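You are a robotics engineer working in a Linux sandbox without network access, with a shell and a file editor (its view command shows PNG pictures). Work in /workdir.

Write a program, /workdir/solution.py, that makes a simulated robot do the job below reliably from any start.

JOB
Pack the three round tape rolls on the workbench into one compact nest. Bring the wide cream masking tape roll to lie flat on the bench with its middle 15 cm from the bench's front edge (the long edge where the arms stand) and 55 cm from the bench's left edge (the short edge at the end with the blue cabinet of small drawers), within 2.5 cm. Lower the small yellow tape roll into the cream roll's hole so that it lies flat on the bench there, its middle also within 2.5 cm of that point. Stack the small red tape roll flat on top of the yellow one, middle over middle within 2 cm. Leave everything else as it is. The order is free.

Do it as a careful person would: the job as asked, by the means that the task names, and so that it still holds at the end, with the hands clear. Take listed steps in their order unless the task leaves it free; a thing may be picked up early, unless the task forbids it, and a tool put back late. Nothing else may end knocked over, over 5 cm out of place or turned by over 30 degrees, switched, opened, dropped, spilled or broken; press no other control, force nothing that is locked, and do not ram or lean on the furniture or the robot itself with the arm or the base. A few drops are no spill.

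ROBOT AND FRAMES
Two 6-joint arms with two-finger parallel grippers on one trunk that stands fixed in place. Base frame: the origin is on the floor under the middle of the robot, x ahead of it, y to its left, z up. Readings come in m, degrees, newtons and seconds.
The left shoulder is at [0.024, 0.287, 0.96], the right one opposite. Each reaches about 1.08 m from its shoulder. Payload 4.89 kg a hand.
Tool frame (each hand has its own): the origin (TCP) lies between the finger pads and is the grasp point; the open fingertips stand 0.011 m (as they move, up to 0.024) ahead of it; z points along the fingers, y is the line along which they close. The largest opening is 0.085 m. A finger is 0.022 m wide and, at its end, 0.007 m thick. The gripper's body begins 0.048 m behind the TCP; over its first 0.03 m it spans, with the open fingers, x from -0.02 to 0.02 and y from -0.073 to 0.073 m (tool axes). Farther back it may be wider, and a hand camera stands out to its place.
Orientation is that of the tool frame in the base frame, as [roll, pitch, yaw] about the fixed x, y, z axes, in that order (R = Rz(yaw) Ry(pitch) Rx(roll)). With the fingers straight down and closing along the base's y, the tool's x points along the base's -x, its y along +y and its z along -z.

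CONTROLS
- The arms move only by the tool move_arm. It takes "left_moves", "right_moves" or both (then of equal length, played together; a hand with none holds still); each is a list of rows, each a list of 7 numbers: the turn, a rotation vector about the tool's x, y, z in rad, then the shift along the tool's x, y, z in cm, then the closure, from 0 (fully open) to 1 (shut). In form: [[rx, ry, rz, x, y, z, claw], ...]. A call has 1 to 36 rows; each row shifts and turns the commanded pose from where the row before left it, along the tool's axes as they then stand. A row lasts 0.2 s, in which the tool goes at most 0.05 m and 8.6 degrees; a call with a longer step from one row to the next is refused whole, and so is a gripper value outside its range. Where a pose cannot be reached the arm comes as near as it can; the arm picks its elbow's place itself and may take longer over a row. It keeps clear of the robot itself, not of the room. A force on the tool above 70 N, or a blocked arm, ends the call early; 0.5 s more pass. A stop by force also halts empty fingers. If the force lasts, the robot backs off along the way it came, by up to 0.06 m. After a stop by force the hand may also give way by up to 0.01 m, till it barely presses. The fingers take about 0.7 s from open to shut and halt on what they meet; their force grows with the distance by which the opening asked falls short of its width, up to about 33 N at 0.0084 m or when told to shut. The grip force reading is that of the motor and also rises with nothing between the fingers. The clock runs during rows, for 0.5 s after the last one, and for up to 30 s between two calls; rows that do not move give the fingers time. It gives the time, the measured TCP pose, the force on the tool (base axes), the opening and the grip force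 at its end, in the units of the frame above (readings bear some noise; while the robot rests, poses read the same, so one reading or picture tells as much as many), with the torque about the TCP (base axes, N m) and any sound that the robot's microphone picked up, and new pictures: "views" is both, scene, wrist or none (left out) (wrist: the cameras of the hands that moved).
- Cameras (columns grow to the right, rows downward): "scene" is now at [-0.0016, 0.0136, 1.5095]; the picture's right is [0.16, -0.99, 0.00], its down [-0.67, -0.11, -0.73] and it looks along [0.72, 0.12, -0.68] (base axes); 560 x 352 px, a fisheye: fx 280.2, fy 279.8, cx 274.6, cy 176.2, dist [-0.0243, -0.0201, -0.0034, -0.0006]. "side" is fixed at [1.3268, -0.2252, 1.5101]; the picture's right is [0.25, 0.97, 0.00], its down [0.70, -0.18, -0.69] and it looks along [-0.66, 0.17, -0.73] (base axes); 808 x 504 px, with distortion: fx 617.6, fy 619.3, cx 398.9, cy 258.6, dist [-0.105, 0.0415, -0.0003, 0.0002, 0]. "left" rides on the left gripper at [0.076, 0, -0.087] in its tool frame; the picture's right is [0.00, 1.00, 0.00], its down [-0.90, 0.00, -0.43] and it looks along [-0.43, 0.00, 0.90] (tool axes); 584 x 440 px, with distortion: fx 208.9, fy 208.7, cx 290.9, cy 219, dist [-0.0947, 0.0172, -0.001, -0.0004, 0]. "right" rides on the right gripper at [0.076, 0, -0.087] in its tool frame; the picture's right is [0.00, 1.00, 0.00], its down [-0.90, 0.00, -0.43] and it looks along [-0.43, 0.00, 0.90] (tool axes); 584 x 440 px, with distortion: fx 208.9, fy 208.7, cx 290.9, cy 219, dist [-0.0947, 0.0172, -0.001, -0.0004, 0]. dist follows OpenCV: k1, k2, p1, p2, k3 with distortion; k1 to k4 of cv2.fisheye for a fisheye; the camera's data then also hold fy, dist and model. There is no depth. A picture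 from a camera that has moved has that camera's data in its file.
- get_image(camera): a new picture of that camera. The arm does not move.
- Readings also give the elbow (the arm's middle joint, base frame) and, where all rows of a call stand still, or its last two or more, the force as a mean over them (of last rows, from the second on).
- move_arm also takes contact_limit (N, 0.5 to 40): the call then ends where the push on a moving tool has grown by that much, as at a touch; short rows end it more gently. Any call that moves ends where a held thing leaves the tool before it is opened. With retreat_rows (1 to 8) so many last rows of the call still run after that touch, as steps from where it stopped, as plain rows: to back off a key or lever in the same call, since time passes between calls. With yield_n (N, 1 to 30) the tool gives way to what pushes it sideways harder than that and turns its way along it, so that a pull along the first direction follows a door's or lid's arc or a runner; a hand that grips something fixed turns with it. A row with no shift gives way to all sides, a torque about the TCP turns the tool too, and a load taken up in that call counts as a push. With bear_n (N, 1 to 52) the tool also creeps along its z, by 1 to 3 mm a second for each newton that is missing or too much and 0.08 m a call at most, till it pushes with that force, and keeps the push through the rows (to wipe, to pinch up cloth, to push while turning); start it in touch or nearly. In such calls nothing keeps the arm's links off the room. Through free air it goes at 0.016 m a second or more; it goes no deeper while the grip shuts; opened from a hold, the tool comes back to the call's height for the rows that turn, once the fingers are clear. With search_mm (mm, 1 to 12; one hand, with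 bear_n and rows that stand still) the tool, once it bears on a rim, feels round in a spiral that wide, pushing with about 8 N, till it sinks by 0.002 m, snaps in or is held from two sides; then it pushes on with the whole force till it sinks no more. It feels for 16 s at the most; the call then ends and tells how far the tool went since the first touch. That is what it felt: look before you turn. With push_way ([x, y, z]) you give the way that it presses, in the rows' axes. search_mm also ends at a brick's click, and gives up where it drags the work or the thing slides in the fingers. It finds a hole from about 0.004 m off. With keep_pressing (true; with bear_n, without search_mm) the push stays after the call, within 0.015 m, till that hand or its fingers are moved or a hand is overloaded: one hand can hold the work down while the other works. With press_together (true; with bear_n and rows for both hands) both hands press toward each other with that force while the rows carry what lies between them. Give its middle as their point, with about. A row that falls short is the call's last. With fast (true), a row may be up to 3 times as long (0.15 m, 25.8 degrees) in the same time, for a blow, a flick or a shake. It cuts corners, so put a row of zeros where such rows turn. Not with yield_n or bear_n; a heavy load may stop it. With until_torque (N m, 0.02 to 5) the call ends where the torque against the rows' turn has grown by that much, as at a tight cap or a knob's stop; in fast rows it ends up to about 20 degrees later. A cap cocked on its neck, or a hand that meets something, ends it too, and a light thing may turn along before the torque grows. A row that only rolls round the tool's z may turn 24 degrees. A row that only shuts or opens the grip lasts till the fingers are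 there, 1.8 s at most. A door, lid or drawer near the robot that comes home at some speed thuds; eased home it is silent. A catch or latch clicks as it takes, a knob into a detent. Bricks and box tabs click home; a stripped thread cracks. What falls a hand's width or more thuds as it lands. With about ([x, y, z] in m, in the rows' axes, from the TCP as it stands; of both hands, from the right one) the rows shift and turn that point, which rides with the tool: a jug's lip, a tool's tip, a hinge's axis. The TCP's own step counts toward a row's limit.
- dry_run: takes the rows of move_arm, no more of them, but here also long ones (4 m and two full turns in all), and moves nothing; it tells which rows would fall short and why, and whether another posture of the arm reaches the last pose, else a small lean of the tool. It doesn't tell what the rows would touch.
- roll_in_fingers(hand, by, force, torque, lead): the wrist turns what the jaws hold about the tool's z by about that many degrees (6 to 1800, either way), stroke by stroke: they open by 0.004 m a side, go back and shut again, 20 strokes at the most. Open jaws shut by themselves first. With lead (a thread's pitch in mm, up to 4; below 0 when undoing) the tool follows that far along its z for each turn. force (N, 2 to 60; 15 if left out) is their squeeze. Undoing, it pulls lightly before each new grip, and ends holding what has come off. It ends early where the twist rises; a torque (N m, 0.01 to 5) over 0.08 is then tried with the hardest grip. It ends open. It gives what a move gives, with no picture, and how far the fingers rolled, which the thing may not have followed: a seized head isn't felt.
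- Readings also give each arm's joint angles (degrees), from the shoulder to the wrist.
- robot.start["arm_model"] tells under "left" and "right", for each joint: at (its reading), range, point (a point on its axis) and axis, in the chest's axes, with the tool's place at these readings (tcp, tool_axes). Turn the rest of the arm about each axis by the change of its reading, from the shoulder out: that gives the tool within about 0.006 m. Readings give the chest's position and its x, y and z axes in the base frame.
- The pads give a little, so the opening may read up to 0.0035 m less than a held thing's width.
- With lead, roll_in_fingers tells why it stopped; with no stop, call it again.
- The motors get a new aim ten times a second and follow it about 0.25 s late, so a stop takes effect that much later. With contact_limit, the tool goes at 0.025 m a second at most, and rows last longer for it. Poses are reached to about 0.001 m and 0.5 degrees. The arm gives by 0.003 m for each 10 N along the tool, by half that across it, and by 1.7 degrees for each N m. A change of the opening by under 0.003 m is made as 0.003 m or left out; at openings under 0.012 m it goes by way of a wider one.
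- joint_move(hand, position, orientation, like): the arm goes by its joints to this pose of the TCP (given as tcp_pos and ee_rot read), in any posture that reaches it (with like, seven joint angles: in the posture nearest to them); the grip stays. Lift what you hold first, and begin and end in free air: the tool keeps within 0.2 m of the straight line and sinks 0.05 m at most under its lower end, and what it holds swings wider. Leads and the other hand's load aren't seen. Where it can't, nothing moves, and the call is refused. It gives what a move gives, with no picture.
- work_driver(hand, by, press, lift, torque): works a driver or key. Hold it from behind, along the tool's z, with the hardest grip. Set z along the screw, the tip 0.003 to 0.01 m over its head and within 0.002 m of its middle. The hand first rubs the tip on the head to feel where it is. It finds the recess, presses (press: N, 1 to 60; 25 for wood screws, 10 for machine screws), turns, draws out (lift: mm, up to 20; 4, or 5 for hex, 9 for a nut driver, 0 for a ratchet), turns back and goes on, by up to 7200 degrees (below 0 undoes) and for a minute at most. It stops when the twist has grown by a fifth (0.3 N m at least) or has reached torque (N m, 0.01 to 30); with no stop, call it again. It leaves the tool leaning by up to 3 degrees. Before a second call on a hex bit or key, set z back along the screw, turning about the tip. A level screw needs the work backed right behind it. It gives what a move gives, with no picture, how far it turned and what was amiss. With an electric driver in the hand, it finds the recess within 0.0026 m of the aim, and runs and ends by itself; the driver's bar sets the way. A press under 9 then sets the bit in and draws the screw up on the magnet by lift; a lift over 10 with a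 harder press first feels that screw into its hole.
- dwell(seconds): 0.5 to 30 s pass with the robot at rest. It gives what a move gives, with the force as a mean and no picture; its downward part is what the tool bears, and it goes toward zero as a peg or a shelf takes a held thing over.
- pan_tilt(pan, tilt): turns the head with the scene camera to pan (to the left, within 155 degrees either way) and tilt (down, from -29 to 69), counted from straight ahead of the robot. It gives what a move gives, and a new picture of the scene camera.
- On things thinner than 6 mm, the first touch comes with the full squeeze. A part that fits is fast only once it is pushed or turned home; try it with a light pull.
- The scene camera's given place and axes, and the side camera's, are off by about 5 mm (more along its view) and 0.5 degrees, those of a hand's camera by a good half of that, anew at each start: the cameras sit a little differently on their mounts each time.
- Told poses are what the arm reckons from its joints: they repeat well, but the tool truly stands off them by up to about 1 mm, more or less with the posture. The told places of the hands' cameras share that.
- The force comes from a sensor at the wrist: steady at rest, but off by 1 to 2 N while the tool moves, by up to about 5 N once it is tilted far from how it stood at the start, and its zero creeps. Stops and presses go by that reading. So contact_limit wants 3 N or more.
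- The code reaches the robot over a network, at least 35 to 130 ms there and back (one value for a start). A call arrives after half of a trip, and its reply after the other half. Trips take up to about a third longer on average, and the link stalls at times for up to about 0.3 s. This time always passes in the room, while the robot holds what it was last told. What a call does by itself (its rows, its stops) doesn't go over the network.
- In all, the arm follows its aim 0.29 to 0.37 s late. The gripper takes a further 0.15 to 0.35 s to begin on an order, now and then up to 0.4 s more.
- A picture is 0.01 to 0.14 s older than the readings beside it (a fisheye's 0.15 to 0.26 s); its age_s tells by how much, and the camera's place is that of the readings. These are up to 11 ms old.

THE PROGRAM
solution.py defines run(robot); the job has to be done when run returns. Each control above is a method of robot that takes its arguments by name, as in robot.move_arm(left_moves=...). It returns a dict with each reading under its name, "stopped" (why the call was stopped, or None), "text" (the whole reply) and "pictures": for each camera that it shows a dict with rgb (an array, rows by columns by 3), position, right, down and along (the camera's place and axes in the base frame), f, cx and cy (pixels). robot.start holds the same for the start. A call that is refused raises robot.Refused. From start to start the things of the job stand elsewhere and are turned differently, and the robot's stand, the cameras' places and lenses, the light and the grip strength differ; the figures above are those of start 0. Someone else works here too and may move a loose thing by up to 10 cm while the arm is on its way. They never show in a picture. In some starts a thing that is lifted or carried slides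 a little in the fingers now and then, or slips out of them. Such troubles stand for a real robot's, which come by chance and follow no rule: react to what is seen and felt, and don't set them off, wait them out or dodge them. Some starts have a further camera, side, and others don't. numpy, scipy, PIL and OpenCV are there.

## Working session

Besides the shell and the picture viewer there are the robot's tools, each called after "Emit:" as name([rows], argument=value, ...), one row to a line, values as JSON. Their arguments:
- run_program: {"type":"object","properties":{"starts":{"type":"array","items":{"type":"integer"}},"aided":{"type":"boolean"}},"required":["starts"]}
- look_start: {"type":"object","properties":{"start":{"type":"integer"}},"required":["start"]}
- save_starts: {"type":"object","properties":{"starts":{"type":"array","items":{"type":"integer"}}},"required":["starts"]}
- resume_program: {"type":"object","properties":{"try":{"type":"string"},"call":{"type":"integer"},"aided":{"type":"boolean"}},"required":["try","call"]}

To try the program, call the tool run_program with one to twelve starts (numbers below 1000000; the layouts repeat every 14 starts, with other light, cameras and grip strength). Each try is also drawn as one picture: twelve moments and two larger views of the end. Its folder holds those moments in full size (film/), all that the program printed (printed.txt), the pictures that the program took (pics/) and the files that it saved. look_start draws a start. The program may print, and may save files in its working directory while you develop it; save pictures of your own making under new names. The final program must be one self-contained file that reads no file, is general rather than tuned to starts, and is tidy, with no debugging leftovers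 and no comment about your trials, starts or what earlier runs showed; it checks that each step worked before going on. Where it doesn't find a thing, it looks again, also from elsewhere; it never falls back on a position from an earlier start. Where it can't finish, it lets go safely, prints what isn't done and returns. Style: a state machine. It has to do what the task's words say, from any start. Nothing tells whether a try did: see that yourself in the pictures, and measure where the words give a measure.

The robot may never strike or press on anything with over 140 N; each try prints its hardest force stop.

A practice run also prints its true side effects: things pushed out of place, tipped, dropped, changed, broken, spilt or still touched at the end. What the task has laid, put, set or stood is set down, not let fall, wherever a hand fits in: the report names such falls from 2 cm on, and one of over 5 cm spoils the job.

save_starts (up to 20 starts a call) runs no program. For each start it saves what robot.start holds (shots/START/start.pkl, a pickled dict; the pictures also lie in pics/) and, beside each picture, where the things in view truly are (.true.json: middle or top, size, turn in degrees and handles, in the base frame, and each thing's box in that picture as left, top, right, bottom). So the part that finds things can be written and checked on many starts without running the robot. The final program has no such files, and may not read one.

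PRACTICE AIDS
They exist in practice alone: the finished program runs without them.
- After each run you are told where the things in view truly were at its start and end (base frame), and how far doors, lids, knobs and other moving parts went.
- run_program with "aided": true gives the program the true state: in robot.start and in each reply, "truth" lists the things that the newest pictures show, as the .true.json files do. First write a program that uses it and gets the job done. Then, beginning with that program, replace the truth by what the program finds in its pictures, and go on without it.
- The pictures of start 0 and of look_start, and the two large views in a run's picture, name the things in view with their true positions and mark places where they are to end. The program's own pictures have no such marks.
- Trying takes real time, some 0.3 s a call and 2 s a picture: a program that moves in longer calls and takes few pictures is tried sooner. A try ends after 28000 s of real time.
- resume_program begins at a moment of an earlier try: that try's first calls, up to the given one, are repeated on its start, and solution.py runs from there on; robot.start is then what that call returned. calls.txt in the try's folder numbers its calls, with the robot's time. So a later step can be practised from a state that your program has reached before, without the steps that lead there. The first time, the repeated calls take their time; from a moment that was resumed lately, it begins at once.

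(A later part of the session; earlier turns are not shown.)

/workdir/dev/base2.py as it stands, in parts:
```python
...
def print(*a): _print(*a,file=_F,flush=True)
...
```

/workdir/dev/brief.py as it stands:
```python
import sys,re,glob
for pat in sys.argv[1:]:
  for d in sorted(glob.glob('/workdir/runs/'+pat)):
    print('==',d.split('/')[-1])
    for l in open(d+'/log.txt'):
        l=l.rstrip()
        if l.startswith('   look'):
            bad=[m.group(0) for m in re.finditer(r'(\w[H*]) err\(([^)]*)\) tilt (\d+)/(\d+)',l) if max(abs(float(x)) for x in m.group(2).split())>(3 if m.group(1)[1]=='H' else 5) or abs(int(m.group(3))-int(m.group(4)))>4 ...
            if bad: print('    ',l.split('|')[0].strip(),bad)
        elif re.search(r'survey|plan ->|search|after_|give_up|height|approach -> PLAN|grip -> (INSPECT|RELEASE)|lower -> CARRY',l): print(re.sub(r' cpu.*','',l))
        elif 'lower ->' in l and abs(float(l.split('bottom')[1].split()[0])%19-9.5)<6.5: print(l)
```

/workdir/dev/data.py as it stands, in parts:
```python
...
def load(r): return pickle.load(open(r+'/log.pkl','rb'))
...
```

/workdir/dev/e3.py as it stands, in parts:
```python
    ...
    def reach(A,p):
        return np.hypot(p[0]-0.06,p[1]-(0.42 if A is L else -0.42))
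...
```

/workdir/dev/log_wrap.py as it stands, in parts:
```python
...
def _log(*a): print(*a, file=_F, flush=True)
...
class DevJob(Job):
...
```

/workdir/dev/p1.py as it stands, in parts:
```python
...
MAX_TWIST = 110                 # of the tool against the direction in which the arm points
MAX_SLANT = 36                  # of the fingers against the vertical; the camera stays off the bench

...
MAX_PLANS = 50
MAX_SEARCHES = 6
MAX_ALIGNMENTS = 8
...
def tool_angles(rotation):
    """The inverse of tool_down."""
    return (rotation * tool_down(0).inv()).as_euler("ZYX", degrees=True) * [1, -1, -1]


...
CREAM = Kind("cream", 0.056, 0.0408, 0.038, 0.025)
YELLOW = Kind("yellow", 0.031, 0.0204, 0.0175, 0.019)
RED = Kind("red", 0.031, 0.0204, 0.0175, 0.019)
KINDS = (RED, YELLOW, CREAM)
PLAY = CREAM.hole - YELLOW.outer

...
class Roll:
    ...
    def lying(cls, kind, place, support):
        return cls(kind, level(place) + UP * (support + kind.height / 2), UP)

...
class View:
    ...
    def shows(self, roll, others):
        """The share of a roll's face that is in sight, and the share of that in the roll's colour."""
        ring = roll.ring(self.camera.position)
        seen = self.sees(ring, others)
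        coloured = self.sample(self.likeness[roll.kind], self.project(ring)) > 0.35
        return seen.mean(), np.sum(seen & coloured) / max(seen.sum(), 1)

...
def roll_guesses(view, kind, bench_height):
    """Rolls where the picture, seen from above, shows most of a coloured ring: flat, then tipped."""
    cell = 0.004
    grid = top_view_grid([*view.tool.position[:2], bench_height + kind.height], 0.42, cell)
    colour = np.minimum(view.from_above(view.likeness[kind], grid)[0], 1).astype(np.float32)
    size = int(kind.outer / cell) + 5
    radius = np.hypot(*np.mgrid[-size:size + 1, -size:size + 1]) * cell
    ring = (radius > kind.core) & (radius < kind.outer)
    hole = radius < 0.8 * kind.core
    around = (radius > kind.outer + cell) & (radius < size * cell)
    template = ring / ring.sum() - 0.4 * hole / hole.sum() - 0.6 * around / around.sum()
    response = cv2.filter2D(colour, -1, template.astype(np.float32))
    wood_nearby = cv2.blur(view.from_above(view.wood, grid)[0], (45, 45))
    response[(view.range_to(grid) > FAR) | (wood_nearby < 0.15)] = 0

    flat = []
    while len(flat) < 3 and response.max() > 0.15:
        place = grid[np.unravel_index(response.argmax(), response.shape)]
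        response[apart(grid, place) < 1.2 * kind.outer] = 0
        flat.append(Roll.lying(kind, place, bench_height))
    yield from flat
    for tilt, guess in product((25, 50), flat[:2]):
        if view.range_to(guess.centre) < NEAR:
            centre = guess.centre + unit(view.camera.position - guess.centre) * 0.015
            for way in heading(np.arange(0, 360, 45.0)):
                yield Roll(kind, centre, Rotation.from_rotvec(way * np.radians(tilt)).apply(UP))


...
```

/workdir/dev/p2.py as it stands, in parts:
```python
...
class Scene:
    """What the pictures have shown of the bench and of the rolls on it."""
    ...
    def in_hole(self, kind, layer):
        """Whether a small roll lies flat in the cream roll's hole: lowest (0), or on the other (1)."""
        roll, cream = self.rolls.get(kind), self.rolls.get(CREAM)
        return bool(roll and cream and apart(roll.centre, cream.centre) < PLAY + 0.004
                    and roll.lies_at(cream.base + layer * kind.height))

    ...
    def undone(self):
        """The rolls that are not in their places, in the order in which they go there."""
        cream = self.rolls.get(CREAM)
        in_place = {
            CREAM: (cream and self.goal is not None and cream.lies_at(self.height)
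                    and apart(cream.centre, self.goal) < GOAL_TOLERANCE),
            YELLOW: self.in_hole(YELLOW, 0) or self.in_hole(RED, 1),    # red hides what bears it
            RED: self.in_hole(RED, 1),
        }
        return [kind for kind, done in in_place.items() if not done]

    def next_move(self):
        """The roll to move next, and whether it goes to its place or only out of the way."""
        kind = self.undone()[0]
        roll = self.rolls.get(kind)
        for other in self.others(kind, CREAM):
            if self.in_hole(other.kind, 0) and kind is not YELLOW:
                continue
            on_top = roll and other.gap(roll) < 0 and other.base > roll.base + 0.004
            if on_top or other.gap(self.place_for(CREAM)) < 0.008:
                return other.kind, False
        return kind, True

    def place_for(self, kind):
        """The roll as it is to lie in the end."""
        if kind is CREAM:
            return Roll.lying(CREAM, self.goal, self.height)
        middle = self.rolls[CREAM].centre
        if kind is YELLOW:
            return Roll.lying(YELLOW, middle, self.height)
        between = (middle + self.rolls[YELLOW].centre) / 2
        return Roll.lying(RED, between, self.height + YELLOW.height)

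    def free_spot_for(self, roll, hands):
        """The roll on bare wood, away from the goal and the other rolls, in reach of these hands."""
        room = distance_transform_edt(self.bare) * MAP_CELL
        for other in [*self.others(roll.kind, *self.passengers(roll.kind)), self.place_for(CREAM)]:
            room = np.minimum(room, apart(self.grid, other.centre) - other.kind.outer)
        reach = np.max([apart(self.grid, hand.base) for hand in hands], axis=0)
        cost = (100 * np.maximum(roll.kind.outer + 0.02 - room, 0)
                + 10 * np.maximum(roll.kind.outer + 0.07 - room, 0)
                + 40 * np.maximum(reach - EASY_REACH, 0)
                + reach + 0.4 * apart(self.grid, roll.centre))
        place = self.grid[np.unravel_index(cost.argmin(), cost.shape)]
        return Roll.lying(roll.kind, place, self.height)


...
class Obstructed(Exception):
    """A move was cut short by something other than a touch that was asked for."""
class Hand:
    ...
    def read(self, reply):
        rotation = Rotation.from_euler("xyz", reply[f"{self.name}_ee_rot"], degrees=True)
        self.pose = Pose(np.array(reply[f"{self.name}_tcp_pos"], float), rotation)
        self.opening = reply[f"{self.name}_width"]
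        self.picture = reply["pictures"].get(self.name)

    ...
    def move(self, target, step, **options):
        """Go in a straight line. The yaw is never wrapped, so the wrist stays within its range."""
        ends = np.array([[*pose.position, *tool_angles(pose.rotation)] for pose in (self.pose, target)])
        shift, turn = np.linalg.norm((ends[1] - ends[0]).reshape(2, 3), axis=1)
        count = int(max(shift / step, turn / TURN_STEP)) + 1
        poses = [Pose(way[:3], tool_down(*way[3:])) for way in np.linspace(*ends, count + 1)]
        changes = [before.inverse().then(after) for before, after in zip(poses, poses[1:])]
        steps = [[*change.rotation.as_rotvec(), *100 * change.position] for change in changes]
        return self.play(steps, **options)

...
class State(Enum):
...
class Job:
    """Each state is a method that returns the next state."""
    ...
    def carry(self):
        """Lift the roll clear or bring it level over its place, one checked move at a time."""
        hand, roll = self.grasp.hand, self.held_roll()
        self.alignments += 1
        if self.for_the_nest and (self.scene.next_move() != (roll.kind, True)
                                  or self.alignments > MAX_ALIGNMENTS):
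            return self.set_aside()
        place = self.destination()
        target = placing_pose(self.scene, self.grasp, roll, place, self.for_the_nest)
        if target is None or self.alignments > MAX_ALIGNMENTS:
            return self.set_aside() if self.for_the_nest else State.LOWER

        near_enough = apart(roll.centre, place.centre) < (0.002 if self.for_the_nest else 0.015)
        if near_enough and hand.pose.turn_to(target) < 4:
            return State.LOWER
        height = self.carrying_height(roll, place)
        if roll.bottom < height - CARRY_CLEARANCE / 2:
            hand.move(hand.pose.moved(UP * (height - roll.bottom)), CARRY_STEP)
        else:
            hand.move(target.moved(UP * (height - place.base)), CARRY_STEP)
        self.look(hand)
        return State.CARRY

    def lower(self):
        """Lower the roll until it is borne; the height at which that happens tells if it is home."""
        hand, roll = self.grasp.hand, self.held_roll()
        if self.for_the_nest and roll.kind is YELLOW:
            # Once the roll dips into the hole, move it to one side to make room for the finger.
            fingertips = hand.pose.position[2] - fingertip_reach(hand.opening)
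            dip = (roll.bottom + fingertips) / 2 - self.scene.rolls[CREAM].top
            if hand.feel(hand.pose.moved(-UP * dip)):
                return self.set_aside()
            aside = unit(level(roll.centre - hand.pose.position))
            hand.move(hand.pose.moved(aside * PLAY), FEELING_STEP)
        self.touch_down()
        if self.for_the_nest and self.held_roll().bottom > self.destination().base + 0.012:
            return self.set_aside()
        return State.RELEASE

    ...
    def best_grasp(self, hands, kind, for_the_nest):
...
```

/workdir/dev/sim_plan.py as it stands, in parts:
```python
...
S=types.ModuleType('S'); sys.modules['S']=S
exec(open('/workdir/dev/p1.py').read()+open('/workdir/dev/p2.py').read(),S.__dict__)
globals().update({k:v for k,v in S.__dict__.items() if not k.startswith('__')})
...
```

Emit:
run_program(starts=[3,6], aided=true)

```text
start 3: the program ran to its end; ended at 295 s after 180 calls; force stops 0; side effects: none; picture: runs/010_start3/film.png
truly, at the start (base frame, m): masking tape middle [0.858, 0.05, 0.792], turned -90.0 degrees; workbench front strip top [0.805, -0.05, 0.78], turned -90.0 degrees; insulating tape middle [0.839, -0.068, 0.789], turned -43.0 degrees; insulating tape middle [0.869, -0.262, 0.789], turned -1.0 degrees
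truly, at the end (base frame, m): masking tape middle [0.83, 0.25, 0.792], turned -90.0 degrees; workbench front strip top [0.805, -0.05, 0.78], turned -90.0 degrees; insulating tape middle [0.826, 0.243, 0.789], turned -44.0 degrees; insulating tape middle [0.827, 0.247, 0.808], turned -1.0 degrees; tester spring contact middle [0.976, 0.265, 0.79], slid to -0.0 (shut 0.0, open 0.002); tester key middle [0.995, 0.216, 0.807], slid to -0.0 (shut 0.0, open 0.002); solder wire dispenser middle [0.976, 0.394, 0.788], turned -87.0 degrees; parts tester middle [1.014, 0.24, 0.793], turned -90.0 degrees; brown power board middle [0.991, 0.015, 0.792], turned to -0.0 degrees (shut -12.0, open 35.0); brown headphone board middle [1.02, 0.052, 0.786], turned to 0.0 degrees (shut -30.0, open 30.0); four-wire ribbon middle [1.008, 0.021, 0.788], turned to 0.0 degrees (shut -35.0, open 5.0); solder chamber middle [1.111, 0.339, 0.801], turned 90.0 degrees
truly, parts that move: tweezers leg turns from 0 (shut) to 4 (open) degrees: -0 at the start, -0 to -0 on the way, -0 at the end; brown power board turns from -12 (shut) to 35 (open) degrees: -0 at the start, -0 to -0 on the way, -0 at the end; four-wire ribbon turns from -35 (shut) to 5 (open) degrees: 0 at the start, 0 to 0 on the way, 0 at the end; brown headphone board turns from -30 (shut) to 30 (open) degrees: 0 at the start, 0 to 0 on the way, 0 at the end; nippers handle turns from 0 (shut) to 21 (open) degrees: -0 at the start, -0 to -0 on the way, -0 at the end; screwdriver bit turns from 0 (shut) to 360 (open) degrees: -0 at the start, -0 to -0 on the way, -0 at the end; volume wheel turns from 0 (shut) to 240 (open) degrees: -0 at the start, -0 to -0 on the way, -0 at the end; tester key slides from 0 (shut) to 2 (open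) mm: -0 at the start, -0 to -0 on the way, -0 at the end
Done: the three rolls are nested at the goal.

start 6: the program ran to its end; ended at 305 s after 183 calls; force stops 0; side effects: none; picture: runs/010_start6/film.png
truly, at the start (base frame, m): masking tape middle [0.89, 0.0, 0.792], turned -90.0 degrees; workbench front strip top [0.805, -0.1, 0.78], turned -90.0 degrees; insulating tape middle [0.888, -0.126, 0.789], turned 107.0 degrees; insulating tape middle [0.863, -0.313, 0.789], turned -124.0 degrees
truly, at the end (base frame, m): masking tape middle [0.831, 0.205, 0.792], turned -85.0 degrees; workbench front strip top [0.805, -0.1, 0.78], turned -90.0 degrees; insulating tape middle [0.827, 0.198, 0.789], turned 102.0 degrees; insulating tape middle [0.829, 0.202, 0.808], turned -124.0 degrees; tester key middle [0.995, 0.166, 0.807], slid to -0.0 (shut 0.0, open 0.002); solder wire dispenser middle [0.976, 0.344, 0.788], turned -87.0 degrees; parts tester middle [1.014, 0.19, 0.793], turned -90.0 degrees; old 100 F capacitor c10 middle [0.994, -0.003, 0.785], turned -71.0 degrees; old 100 F capacitor c11 middle [0.996, -0.01, 0.785], turned -71.0 degrees; brown headphone board middle [1.02, 0.002, 0.786], turned to 0.0 degrees (shut -30.0, open 30.0); brown power board middle [0.991, -0.035, 0.792], turned to -0.0 degrees (shut -12.0, open 35.0); solder chamber middle [1.111, 0.289, 0.801], turned 90.0 degrees; four-wire ribbon middle [1.008, -0.029, 0.788], turned to 0.0 degrees (shut -35.0, open 5.0); tweezers leg middle [0.963, 0.542, 0.783], turned to -0.0 degrees (shut 0.0, open 4.0); tweezers middle [0.968, 0.531, 0.783], turned -86.0 degrees
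truly, parts that move: tweezers leg turns from 0 (shut) to 4 (open) degrees: -0 at the start, -0 to -0 on the way, -0 at the end; brown power board turns from -12 (shut) to 35 (open) degrees: -0 at the start, -0 to -0 on the way, -0 at the end; four-wire ribbon turns from -35 (shut) to 5 (open) degrees: 0 at the start, 0 to 0 on the way, 0 at the end; brown headphone board turns from -30 (shut) to 30 (open) degrees: 0 at the start, 0 to 0 on the way, 0 at the end; nippers handle turns from 0 (shut) to 21 (open) degrees: -0 at the start, -0 to -0 on the way, -0 at the end; tester key slides from 0 (shut) to 2 (open) mm: -0 at the start, -0 to -0 on the way, -0 at the end; volume wheel turns from 0 (shut) to 240 (open) degrees: -0 at the start, -0 to -0 on the way, -0 at the end; vice jaw slides from 0 (shut) to 8 (open) mm: -0 at the start, -0 to -0 on the way, -0 at the end
Done: the three rolls are nested at the goal.
```

```bash
cd /workdir && python3 dev/brief.py '010_*' | cut -c1-170
```

```text
== 010_start3
14.8 survey -> PLAN goal [0.82948923 0.24909477 0.        ] height 0.7817
14.8 plan -> APPROACH left cream NEST at (855.8 51.7 794.2) ang [50. -0. -0.] w 20 open 38
47.7 plan -> APPROACH right yellow aside at (839.2 -67.7 789.9) ang [24. -0. -0.] w 62 open 85
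80.7 plan -> APPROACH left yellow NEST at (779.5 -0.0 789.9) ang [-30.  -0.  -0.] w 17 open 35
after_SHIFT [-0.01436921 -0.04676912  0.        ]
115.9 plan -> APPROACH left cream NEST at (828.9 250.5 792.9) ang [-27.  -0.  -0.] w 35 open 53
146.2 plan -> APPROACH right red aside at (870.2 -262.5 789.5) ang [11. -0. -0.] w 62 open 85
179.2 plan -> APPROACH left red NEST at (779.7 -0.8 790.3) ang [-30.  -0.  -0.] w 62 open 85
after_SHIFT back
210.5 plan -> APPROACH left red aside at (813.1 199.8 809.3) ang [-16.   0.  -0.] w 62 open 85
236.9 plan -> APPROACH left cream NEST at (815.3 202.6 792.9) ang [-31.  -0.  -0.] w 35 open 53
267.6 plan -> APPROACH left red NEST at (780.8 400.2 789.9) ang [-2. -0. -0.] w 62 open 85
292.6 plan -> WITHDRAW 
height 0.7803652318497408
== 010_start6
     look 0 r (779.9 -150.1 1000.0) w85.2 ['c* err(6.3 0.1 -5.0) tilt 0/0']
12.8 survey -> PLAN goal [0.8299123  0.20486767 0.        ] height 0.7745
12.8 plan -> APPROACH left cream NEST at (896.3 0.1 787.0) ang [-87.  12.  -0.] w 20 open 43
44.9 plan -> APPROACH right yellow aside at (891.7 -128.2 789.5) ang [19. -0. -0.] w 62 open 85
76.8 plan -> APPROACH left yellow NEST at (780.0 -1.2 790.2) ang [-30.  -0.  -0.] w 17 open 35
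89.1 approach -> PLAN 
89.1 plan -> APPROACH left yellow NEST at (739.2 -53.1 790.2) ang [-35.  -0.  -0.] w 17 open 35
after_SHIFT [-0.01590029 -0.04022689  0.        ]
119.4 plan -> APPROACH left cream NEST at (830.8 208.1 793.2) ang [-30.  -0.  -0.] w 35 open 53
149.6 plan -> APPROACH right red aside at (867.6 -315.2 789.5) ang [ 7. -0. -0.] w 62 open 85
182.7 plan -> APPROACH left red NEST at (780.9 -0.7 790.0) ang [-30.  -0.  -0.] w 62 open 85
after_SHIFT back
213.9 plan -> APPROACH left red aside at (812.4 160.9 809.8) ang [-79.  -2.   0.] w 62 open 85
244.5 plan -> APPROACH left cream NEST at (815.5 163.8 793.2) ang [-34.  -0.  -0.] w 35 open 53
276.2 plan -> APPROACH left red NEST at (788.0 361.8 790.2) ang [-5. -0. -0.] w 62 open 85
302.3 plan -> WITHDRAW 
height 0.7807093261041206
```

```bash
cd /workdir && python3 - <<'EOF'
import re
p=open('dev/p2.py').read()
def rep(a,b):
    global p
    assert p.count(a)==1,(a,p.count(a))
    p=p.replace(a,b)
rep('''    def next_move(self):
        """The roll to move next, and whether it goes to its place or only out of the way."""
        kind = self.undone()[0]
''','''    def next_move(self, held=()):
        """The roll to move next, and whether it goes to its place or only out of the way."""
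        kind = min([*self.undone(), *held], key=NESTING_ORDER.index)
''')
rep('''        between = (middle + self.rolls[YELLOW].centre) / 2
''','''        between = (middle + self.rolls.get(YELLOW, self.rolls[CREAM]).centre) / 2
''')
rep('''self.scene.next_move() != (roll.kind, True)
''','''self.scene.next_move(self.load) != (roll.kind, True)
''')
rep('''        return [kind for kind, done in in_place.items() if not done]
''','''        return [kind for kind in NESTING_ORDER if not in_place[kind]]
''')
open('dev/p2.py','w').write(p)
p=open('dev/p1.py').read()
rep('KINDS = (RED, YELLOW, CREAM)\n','KINDS = (RED, YELLOW, CREAM)        # from the top down, the order in which they hide each other\nNESTING_ORDER = KINDS[::-1]\n')
rep('MAX_SEARCHES = 6','MAX_SEARCHES = 10')
open('dev/p1.py','w').write(p)
EOF
cat dev/p1.py dev/p2.py > /tmp/sol.py; cat dev/sim_plan.py; awk 'length>100{print FILENAME": "FNR": "length}' dev/p1.py dev/p2.py
cat > dev/reach.py <<'EOF'
import sys; sys.path.insert(0,'/tmp')
import sol, numpy as np, pickle
from sol import *
class R: start=pickle.load(open('/workdir/shots/0/start.pkl','rb'))
job=Job(R); job.scene.bare[:]=True; job.scene.goal=np.array([0.88,0.25,0])
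for kind in (CREAM,YELLOW):
  print(kind.name)
  for y in (-0.45,-0.3,-0.15,-0.05,0,0.05,0.15):
    row=[]
    for x in (0.9,0.94,0.97,1.0,1.02,1.04):
        job.scene.rolls={kind:Roll.lying(kind,np.array([x,y,0]),0.78)}
        c,g=job.best_grasp([job.left,job.right],kind,False)
        row.append('   --   ' if g is None else '%s%3.0f/%3.0f'%(g.hand.name[0],tool_angles(g.pose.rotation)[1],g.width*1e3))
    print(y,row)
EOF
python3 dev/reach.py; python3 - <<'EOF'
import json,glob
for s in range(14):
    f=sorted(glob.glob(f'/workdir/shots/{s}/pics/*scene*.true.json'))[0]
    t=json.load(open(f))
    t=t if isinstance(t,list) else t.get('things',t)
    print(s,[(x['name'][:4],[round(v,3) for v in (x.get('centre') or x.get('top'))[:2]]) for x in t if 'tape' in x['name'] or 'front strip' in x['name']])
EOF
```

```text
import sys,pickle,types,time,numpy as np
S=types.ModuleType('S'); sys.modules['S']=S
exec(open('/workdir/dev/p1.py').read()+open('/workdir/dev/p2.py').read(),S.__dict__)
globals().update({k:v for k,v in S.__dict__.items() if not k.startswith('__')})
KN={k.name:k for k in KINDS}
def mkjob(run,i):
    D=pickle.load(open('/workdir/runs/%s/log.pkl'%run,'rb')); e=D['looks'][i]
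    job=Job(types.SimpleNamespace(start=e['r'],Refused=RuntimeError)); sc=job.scene
    sc.bare=D['bare']; sc.height=0.78; sc.rolls={KN[k]:Roll(KN[k],*v) for k,v in e['rolls'].items()}; sc.goal=level(sc.rolls[CREAM].centre)
    return job
if __name__=='__main__':
    job=mkjob(sys.argv[1],int(sys.argv[2])); print(job.scene.rolls[RED]); t=time.time()
    print(job.plan(),time.time()-t); g=job.grasp
    if g: print(g.hand.name,job.for_the_nest,tool_angles(g.pose.rotation).round(),g.width,g.opening,g.pose.position)
    from PIL import Image
    Image.fromarray((job.scene.bare[::-1,::-1]*255).astype(np.uint8)).resize((900,900),0).crop((0,200,900,600)).save('/workdir/pics/m.png')
dev/p1.py: 33: 101
dev/p1.py: 373: 102
dev/p1.py: 466: 101
dev/p2.py: 56: 103
dev/p2.py: 99: 101
dev/p2.py: 183: 104
dev/p2.py: 459: 101
cream
-0.45 ['r -0/ 20', 'r -0/ 20', 'r -0/ 20', 'r 12/ 20', 'r 12/ 20', 'r 25/ 20']
-0.3 ['r -0/ 20', 'r -0/ 20', 'r -0/ 20', 'r 12/ 20', 'r 12/ 20', 'r 25/ 20']
-0.15 ['r -0/ 20', 'r -0/ 20', 'r 12/ 20', 'r 25/ 20', 'r 25/ 20', 'r 25/ 20']
-0.05 ['r -0/ 20', 'r 12/ 20', 'r 25/ 20', 'r 25/ 20', '   --   ', '   --   ']
0 ['l 12/ 20', 'l 25/ 20', 'l 25/ 20', '   --   ', '   --   ', '   --   ']
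0.05 ['l -0/ 20', 'l 12/ 20', 'l 25/ 20', 'l 25/ 20', '   --   ', '   --   ']
0.15 ['l -0/ 20', 'l -0/ 20', 'l 12/ 20', 'l 25/ 20', 'l 25/ 20', 'l 25/ 20']
yellow
-0.45 ['r -0/ 62', 'r -0/ 62', 'r 12/ 62', 'r 12/ 62', 'r 25/ 62', 'r 25/ 62']
-0.3 ['r -0/ 62', 'r -0/ 62', 'r 12/ 62', 'r 12/ 62', 'r 25/ 62', 'r 25/ 62']
-0.15 ['r -0/ 62', 'r 12/ 62', 'r 12/ 62', 'r 25/ 62', 'r 25/ 62', '   --   ']
-0.05 ['r 12/ 62', 'r 25/ 62', 'r 25/ 62', 'r 25/ 17', '   --   ', '   --   ']
0 ['l 12/ 62', 'l 25/ 62', 'l 25/ 62', '   --   ', '   --   ', '   --   ']
0.05 ['l 12/ 62', 'l 25/ 62', 'l 25/ 62', 'l 25/ 17', '   --   ', '   --   ']
0.15 ['l -0/ 62', 'l 12/ 62', 'l 12/ 62', 'l 25/ 62', 'l 25/ 62', '   --   ']
0 [('mask', [0.882, -0.026]), ('work', [0.855, -0.1]), ('insu', [0.876, -0.17]), ('insu', [0.862, -0.303])]
1 [('mask', [0.864, 0.033]), ('work', [0.855, -0.05]), ('insu', [0.86, -0.088]), ('insu', [0.876, -0.229])]
2 [('mask', [0.806, 0.009]), ('work', [0.755, -0.1]), ('insu', [0.825, -0.127]), ('insu', [0.838, -0.317])]
3 [('mask', [0.858, 0.05]), ('work', [0.805, -0.05]), ('insu', [0.839, -0.068]), ('insu', [0.869, -0.262])]
4 [('mask', [0.871, 0.029]), ('work', [0.805, -0.05]), ('insu', [0.866, -0.122]), ('insu', [0.89, -0.318])]
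5 [('mask', [0.864, 0.065]), ('work', [0.805, -0.05]), ('insu', [0.896, -0.069]), ('insu', [0.855, -0.262])]
6 [('mask', [0.89, 0.0]), ('work', [0.805, -0.1]), ('insu', [0.888, -0.126]), ('insu', [0.863, -0.313])]
7 [('mask', [0.827, 0.03]), ('work', [0.805, -0.05]), ('insu', [0.849, -0.109]), ('insu', [0.85, -0.239])]
8 [('mask', [0.863, -0.015]), ('work', [0.805, -0.1]), ('insu', [0.873, -0.168]), ('insu', [0.848, -0.281])]
9 [('mask', [0.81, 0.028]), ('work', [0.755, -0.05]), ('insu', [0.803, -0.135]), ('insu', [0.809, -0.311])]
10 [('mask', [0.815, 0.05]), ('work', [0.755, -0.05]), ('insu', [0.842, -0.093]), ('insu', [0.834, -0.241])]
11 [('mask', [0.815, 0.054]), ('work', [0.805, -0.05]), ('insu', [0.796, -0.096]), ('insu', [0.82, -0.296])]
12 [('mask', [0.87, 0.07]), ('work', [0.805, -0.05]), ('insu', [0.91, -0.098]), ('insu', [0.895, -0.245])]
13 [('mask', [0.806, 0.026]), ('work', [0.805, -0.05]), ('insu', [0.83, -0.135]), ('insu', [0.85, -0.303])]
```

```bash
cd /workdir && for l in 33 373 466; do sed -n ${l}p dev/p1.py; done; for l in 56 99 183 459; do sed -n ${l}p dev/p2.py; done
python3 - <<'EOF'
def edit(f,pairs):
    p=open(f).read()
    for a,b in pairs:
        assert p.count(a)==1,(a,p.count(a))
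        p=p.replace(a,b)
    open(f,'w').write(p)
edit('dev/p1.py',[
("# of the fingers against the vertical; the camera stays off the bench","# of the fingers against the vertical, to keep the camera clear"),
("The share of a roll's face that is in sight, and the share of that in the roll's colour.","The share of a roll's face that is in sight, and the share of that in its colour."),
("Rolls where the picture, seen from above, shows most of a coloured ring: flat, then tipped.","Rolls where the picture, seen from above, shows a coloured ring: flat, then tipped."),
])
edit('dev/p2.py',[
("Whether a small roll lies flat in the cream roll's hole: lowest (0), or on the other (1).","Whether a small roll lies flat in cream's hole: lowest (0), or on the other (1)."),
("The roll on bare wood, away from the goal and the other rolls, in reach of these hands.","The roll on bare wood, away from the goal and the other rolls, in these hands' reach."),
("""        ends = np.array([[*pose.position, *tool_angles(pose.rotation)] for pose in (self.pose, target)])
""","""        ends = np.array([[*end.position, *tool_angles(end.rotation)] for end in (self.pose, target)])
"""),
("Lower the roll until it is borne; the height at which that happens tells if it is home.","Lower the roll until it is borne; the height at which it is tells if it is home."),
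])
EOF
awk 'length>100{print FILENAME": "FNR": "length": "$0}' dev/p1.py dev/p2.py
cat dev/p1.py dev/p2.py > /tmp/sol.py
python3 - <<'EOF'
import ast,re,collections
src=open('/tmp/sol.py').read(); t=ast.parse(src)
defs=set()
for n in ast.walk(t):
    if isinstance(n,(ast.FunctionDef,ast.ClassDef)): defs.add(n.name)
    if isinstance(n,(ast.Import,ast.ImportFrom)): defs|={a.asname or a.name for a in n.names}
    if isinstance(n,ast.Name) and isinstance(n.ctx,ast.Store): defs.add(n.id)
    if isinstance(n,ast.Attribute) and isinstance(n.ctx,ast.Store): defs.add(n.attr)
used=collections.Counter()
for n in ast.walk(t):
    if isinstance(n,ast.Name) and isinstance(n.ctx,ast.Load): used[n.id]+=1
    if isinstance(n,ast.Attribute) and isinstance(n.ctx,ast.Load): used[n.attr]+=1
print('unused',[d for d in defs if not used[d]])
for f in ast.walk(t):
    if isinstance(f,ast.FunctionDef):
        loads={n.id for n in ast.walk(f) if isinstance(n,ast.Name) and isinstance(n.ctx,ast.Load)}
        st={n.id for n in ast.walk(f) if isinstance(n,ast.Name) and isinstance(n.ctx,ast.Store)}|{a.arg for a in f.args.args}
        u=st-loads-{'_','self'}
        if u: print(f.name,u)
EOF
```

```text
MAX_SLANT = 36                  # of the fingers against the vertical; the camera stays off the bench
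        """The share of a roll's face that is in sight, and the share of that in the roll's colour."""
    """Rolls where the picture, seen from above, shows most of a coloured ring: flat, then tipped."""
        """Whether a small roll lies flat in the cream roll's hole: lowest (0), or on the other (1)."""
        """The roll on bare wood, away from the goal and the other rolls, in reach of these hands."""
        ends = np.array([[*pose.position, *tool_angles(pose.rotation)] for pose in (self.pose, target)])
        """Lower the roll until it is borne; the height at which that happens tells if it is home."""
dev/p2.py: 183: 101:         ends = np.array([[*end.position, *tool_angles(end.rotation)] for end in (self.pose, target)])
unused ['__init__', '_']
```

```bash
cd /workdir && python3 - <<'EOF'
p=open('dev/p2.py').read()
a="""        ends = np.array([[*end.position, *tool_angles(end.rotation)] for end in (self.pose, target)])
"""
b="""        ends = np.array([[*pose.position, *tool_angles(pose.rotation)]
                         for pose in (self.pose, target)])
"""
assert a in p
open('dev/p2.py','w').write(p.replace(a,b))
EOF
cat > dev/stress_paths.py <<'EOF'

_st = dict(blind=0, n=0)
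_upd0 = Scene.update_roll
def _upd(self, view, kind):
    if kind is YELLOW and _st['blind'] > 0:
        _st['blind'] -= 1
        self.rolls.pop(YELLOW, None)
        return False
    return _upd0(self, view, kind)
Scene.update_roll = _upd
_plan0 = DevJob.plan
def _plan(self):
    if _st['n'] == 0 and self.scene.undone() == [YELLOW, RED]:
        _st['n'] = 1; _st['blind'] = 9; self.scene.rolls.pop(YELLOW, None); _log('after_BLIND')
    return _plan0(self)
DevJob.plan = _plan
_carry0 = DevJob.carry
def _carry(self):
    if _st['n'] == 1 and self.alignments == 1:
        _st['n'] = 2
        raise Obstructed('test')
    if _st['n'] == 2 and self.grasp.roll.kind is RED and self.alignments == 1:
        return State.GIVE_UP
    return _carry0(self)
DevJob.carry = _carry
EOF
cat dev/p1.py dev/p2.py dev/log_wrap.py dev/stress_paths.py > solution.py
```

```text
(no output)
```

Emit:
run_program(starts=[9], aided=true)

```text
start 9: the program ran to its end; ended at 206 s after 125 calls; force stops 0; side effects: none; picture: runs/011_start9/film.png
truly, at the start (base frame, m): masking tape middle [0.81, 0.028, 0.792], turned -128.0 degrees; workbench front strip top [0.755, -0.05, 0.78], turned -90.0 degrees; insulating tape middle [0.803, -0.135, 0.789], turned 36.0 degrees; insulating tape middle [0.809, -0.311, 0.789], turned -141.0 degrees; tester spring contact middle [0.926, 0.265, 0.79], slid to -0.0 (shut 0.0, open 0.002); tester key middle [0.945, 0.216, 0.807], slid to -0.0 (shut 0.0, open 0.002); soldering iron middle [0.969, -0.15, 0.797], turned -89.0 degrees; solder wire dispenser middle [0.926, 0.394, 0.788], turned -87.0 degrees; parts tester middle [0.964, 0.24, 0.793], turned -90.0 degrees; electric screwdriver middle [1.002, -0.175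, 0.79], turned -135.0 degrees; wire nippers middle [1.032, -0.206, 0.786], turned -90.0 degrees; handheld battery drawer middle [0.99, -0.532, 0.788], slid to 0.0001 (shut 0.0, open 0.058); narrow sorting mat middle [1.059, -0.326, 0.782], turned -90.0 degrees; nippers handle middle [1.048, -0.241, 0.788], turned to -0.0 degrees (shut 0.0, open 21.0); old 100 F capacitor c11 middle [0.947, 0.04, 0.786], turned -71.0 degrees
truly, at the end (base frame, m): masking tape middle [0.781, 0.25, 0.792], turned -129.0 degrees; workbench front strip top [0.755, -0.05, 0.78], turned -90.0 degrees; insulating tape middle [0.778, 0.244, 0.789], turned 39.0 degrees; insulating tape middle [0.809, -0.312, 0.789], turned -141.0 degrees; solder wire dispenser middle [0.926, 0.394, 0.788], turned -87.0 degrees; tweezers leg middle [0.913, 0.592, 0.783], turned to -0.0 degrees (shut 0.0, open 4.0); tweezers middle [0.918, 0.581, 0.783], turned -86.0 degrees; tester spring contact middle [0.926, 0.265, 0.79], slid to -0.0 (shut 0.0, open 0.002)
truly, parts that move: tester spring contact slides from 0 (shut) to 2 (open) mm: -0 at the start, -0 to -0 on the way, -0 at the end; tester key slides from 0 (shut) to 2 (open) mm: -0 at the start, -0 to -0 on the way, -0 at the end; handheld battery drawer slides from 0 (shut) to 58 (open) mm: 0.1 at the start, 0.1 to 0.1 on the way, 0.1 at the end; nippers handle turns from 0 (shut) to 21 (open) degrees: -0 at the start, -0 to -0 on the way, -0 at the end; tweezers leg turns from 0 (shut) to 4 (open) degrees: -0 at the start, -0 to -0 on the way, -0 at the end; brown power board turns from -12 (shut) to 35 (open) degrees: -0 at the start, -0 to -0 on the way, -0 at the end; four-wire ribbon turns from -35 (shut) to 5 (open) degrees: 0 at the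 start, 0 to 0 on the way, 0 at the end; brown headphone board turns from -30 (shut) to 30 (open) degrees: 0 at the start, 0 to 0 on the way, 0 at the end
A move was cut short: test
Not done: the red roll is not stacked on the yellow one.
```

```bash
cd /workdir && python3 dev/brief.py '011_*' | cut -c1-170; sed -n 25,60p runs/011_start9/log.txt | cut -c1-150
```

```text
== 011_start9
12.5 survey -> PLAN goal [0.7808 0.25   0.    ] height 0.7777
12.5 plan -> APPROACH left cream NEST at (812.5 27.8 790.2) ang [-43.  -0.  -0.] w 20 open 43
after_BLIND
43.5 plan -> SEARCH 
75.8 search -> PLAN 
75.8 plan -> SEARCH 
89.7 search -> PLAN 
89.7 plan -> APPROACH right yellow aside at (803.0 -136.7 789.8) ang [21. -0. -0.] w 62 open 85
108.0 after_obstruction -> LOWER 
117.1 plan -> APPROACH right yellow aside at (802.6 -136.3 789.8) ang [21. -0. -0.] w 62 open 85
144.0 plan -> APPROACH left yellow NEST at (729.8 -0.9 789.8) ang [-32.  -0.  -0.] w 17 open 35
180.1 plan -> APPROACH right red aside at (808.0 -311.2 789.8) ang [ 8. -0. -0.] w 62 open 85
206.0 give_up -> DONE 
height 0.7802534035998705
   look 11 l (742.8 183.5 999.5) w84.8 | r | c* err(0.3 0.3 0.8) tilt 0/0
   look 12 r (743.8 -366.0 999.6) w85.2 | r* err(1.9 -0.9 0.5) tilt 0/0 | c
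   look 13 l (744.0 433.7 1000.0) w84.8 | r | c* err(0.3 0.3 0.8) tilt 0/0
   look 14 r (743.1 -566.1 999.4) w85.2 | r* err(1.9 -0.9 0.5) tilt 0/0 | c
   look 15 l (744.2 633.4 1001.3) w84.8 | r | c* err(0.3 0.3 0.8) tilt 0/0
75.8 search -> PLAN  cpu 0.4
75.8 plan -> SEARCH  cpu 0.0
   look 16 l (748.2 583.5 900.3) w84.8 | r | c* err(0.3 0.3 0.8) tilt 0/0
   look 17 r (783.1 -199.1 1000.6) w85.2 | r* err(1.9 -0.9 0.5) tilt 0/0 | c
   look 18 l (783.8 100.2 1000.4) w84.8 | r | c* err(0.3 0.3 0.8) tilt 0/0 | y* err(0.0 -1.7 0.8) tilt 0/0
89.7 search -> PLAN  cpu 0.2
89.7 plan -> APPROACH right yellow aside at (803.0 -136.7 789.8) ang [21. -0. -0.] w 62 open 85 cpu 0.3
   look 19 r (804.5 -136.6 879.2) w85.2 | r* err(1.9 -0.9 0.5) tilt 0/0 | c* err(0.3 0.3 0.8) tilt 0/0 | y* err(-0.6 -1.0 0.8) tilt 0/0
   look 20 r (802.3 -136.2 837.8) w85.2 | r* err(-0.8 -0.3 0.8) tilt 0/0 | c | y* err(-0.6 -0.9 0.8) tilt 0/0
99.9 approach -> GRIP  cpu 0.1
   look 21 r (802.4 -135.9 803.0) w85.2 | r* err(-0.8 -0.3 0.8) tilt 0/0 | c | y* err(-0.3 -0.9 0.8) tilt 0/0
105.9 grip -> CARRY  cpu 0.1
   look 22 r (802.2 -136.0 841.4) w60.0 | r* err(-0.7 -0.3 0.8) tilt 0/0 | c* err(0.3 0.3 0.8) tilt 0/0 | yH err(-0.1 0.0 -0.8) tilt 0/0
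108.0 carry -> CARRY  cpu 0.1
108.0 after_obstruction -> LOWER  cpu 0.0
     stop stopped in row 12 (right hand): the forc F [0.5, 0.0, 2.6] w 0.06
111.0 lower -> RELEASE bottom -0.9 cpu 0.0
112.5 release -> INSPECT  cpu 0.0
   look 23 r (802.9 -135.2 900.6) w85.2 | r* err(-0.7 -0.3 0.8) tilt 0/0 | c* err(0.3 0.3 0.8) tilt 0/0 | y* err(-0.4 -1.3 0.8) tilt 0/0
117.1 inspect -> PLAN  cpu 0.1
117.1 plan -> APPROACH right yellow aside at (802.6 -136.3 789.8) ang [21. -0. -0.] w 62 open 85 cpu 0.3
   look 24 r (802.8 -136.6 877.8) w85.2 | r* err(-0.7 -0.3 0.8) tilt 0/0 | c* err(0.3 0.3 0.8) tilt 0/0 | y* err(-0.7 -1.4 0.8) tilt 0/0
   look 25 r (802.3 -136.6 837.8) w85.2 | r* err(-0.7 -0.5 0.8) tilt 0/0 | c | y* err(-0.7 -1.2 0.8) tilt 0/0
122.8 approach -> GRIP  cpu 0.1
   look 26 r (802.2 -136.5 802.2) w85.2 | r* err(-0.7 -0.5 0.8) tilt 0/0 | c | y* err(-0.6 -1.0 0.8) tilt 0/0
128.7 grip -> CARRY  cpu 0.1
   look 27 r (802.1 -136.0 840.3) w60.0 | r* err(-1.0 -0.2 0.8) tilt 0/0 | c | yH err(-0.5 -0.2 -0.5) tilt 0/0
130.8 carry -> CARRY  cpu 0.2
   look 28 r (729.8 -0.7 840.9) w60.0 | r | c* err(0.3 0.3 0.8) tilt 0/0 | yH err(-0.5 -0.8 -0.2) tilt 0/0
134.3 carry -> CARRY  cpu 0.1
134.3 carry -> LOWER  cpu 0.0
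```

```bash
cd /workdir && cat dev/p1.py dev/p2.py > solution.py && grep -n -i -E "truth|open\(|pickle|DEV" solution.py; wc -l solution.py; md5sum solution.py; cp solution.py dev/final_v1.py
```

```text
1202 solution.py
0cb0e886dfb9285f47da0e2c31aa760e  solution.py
```

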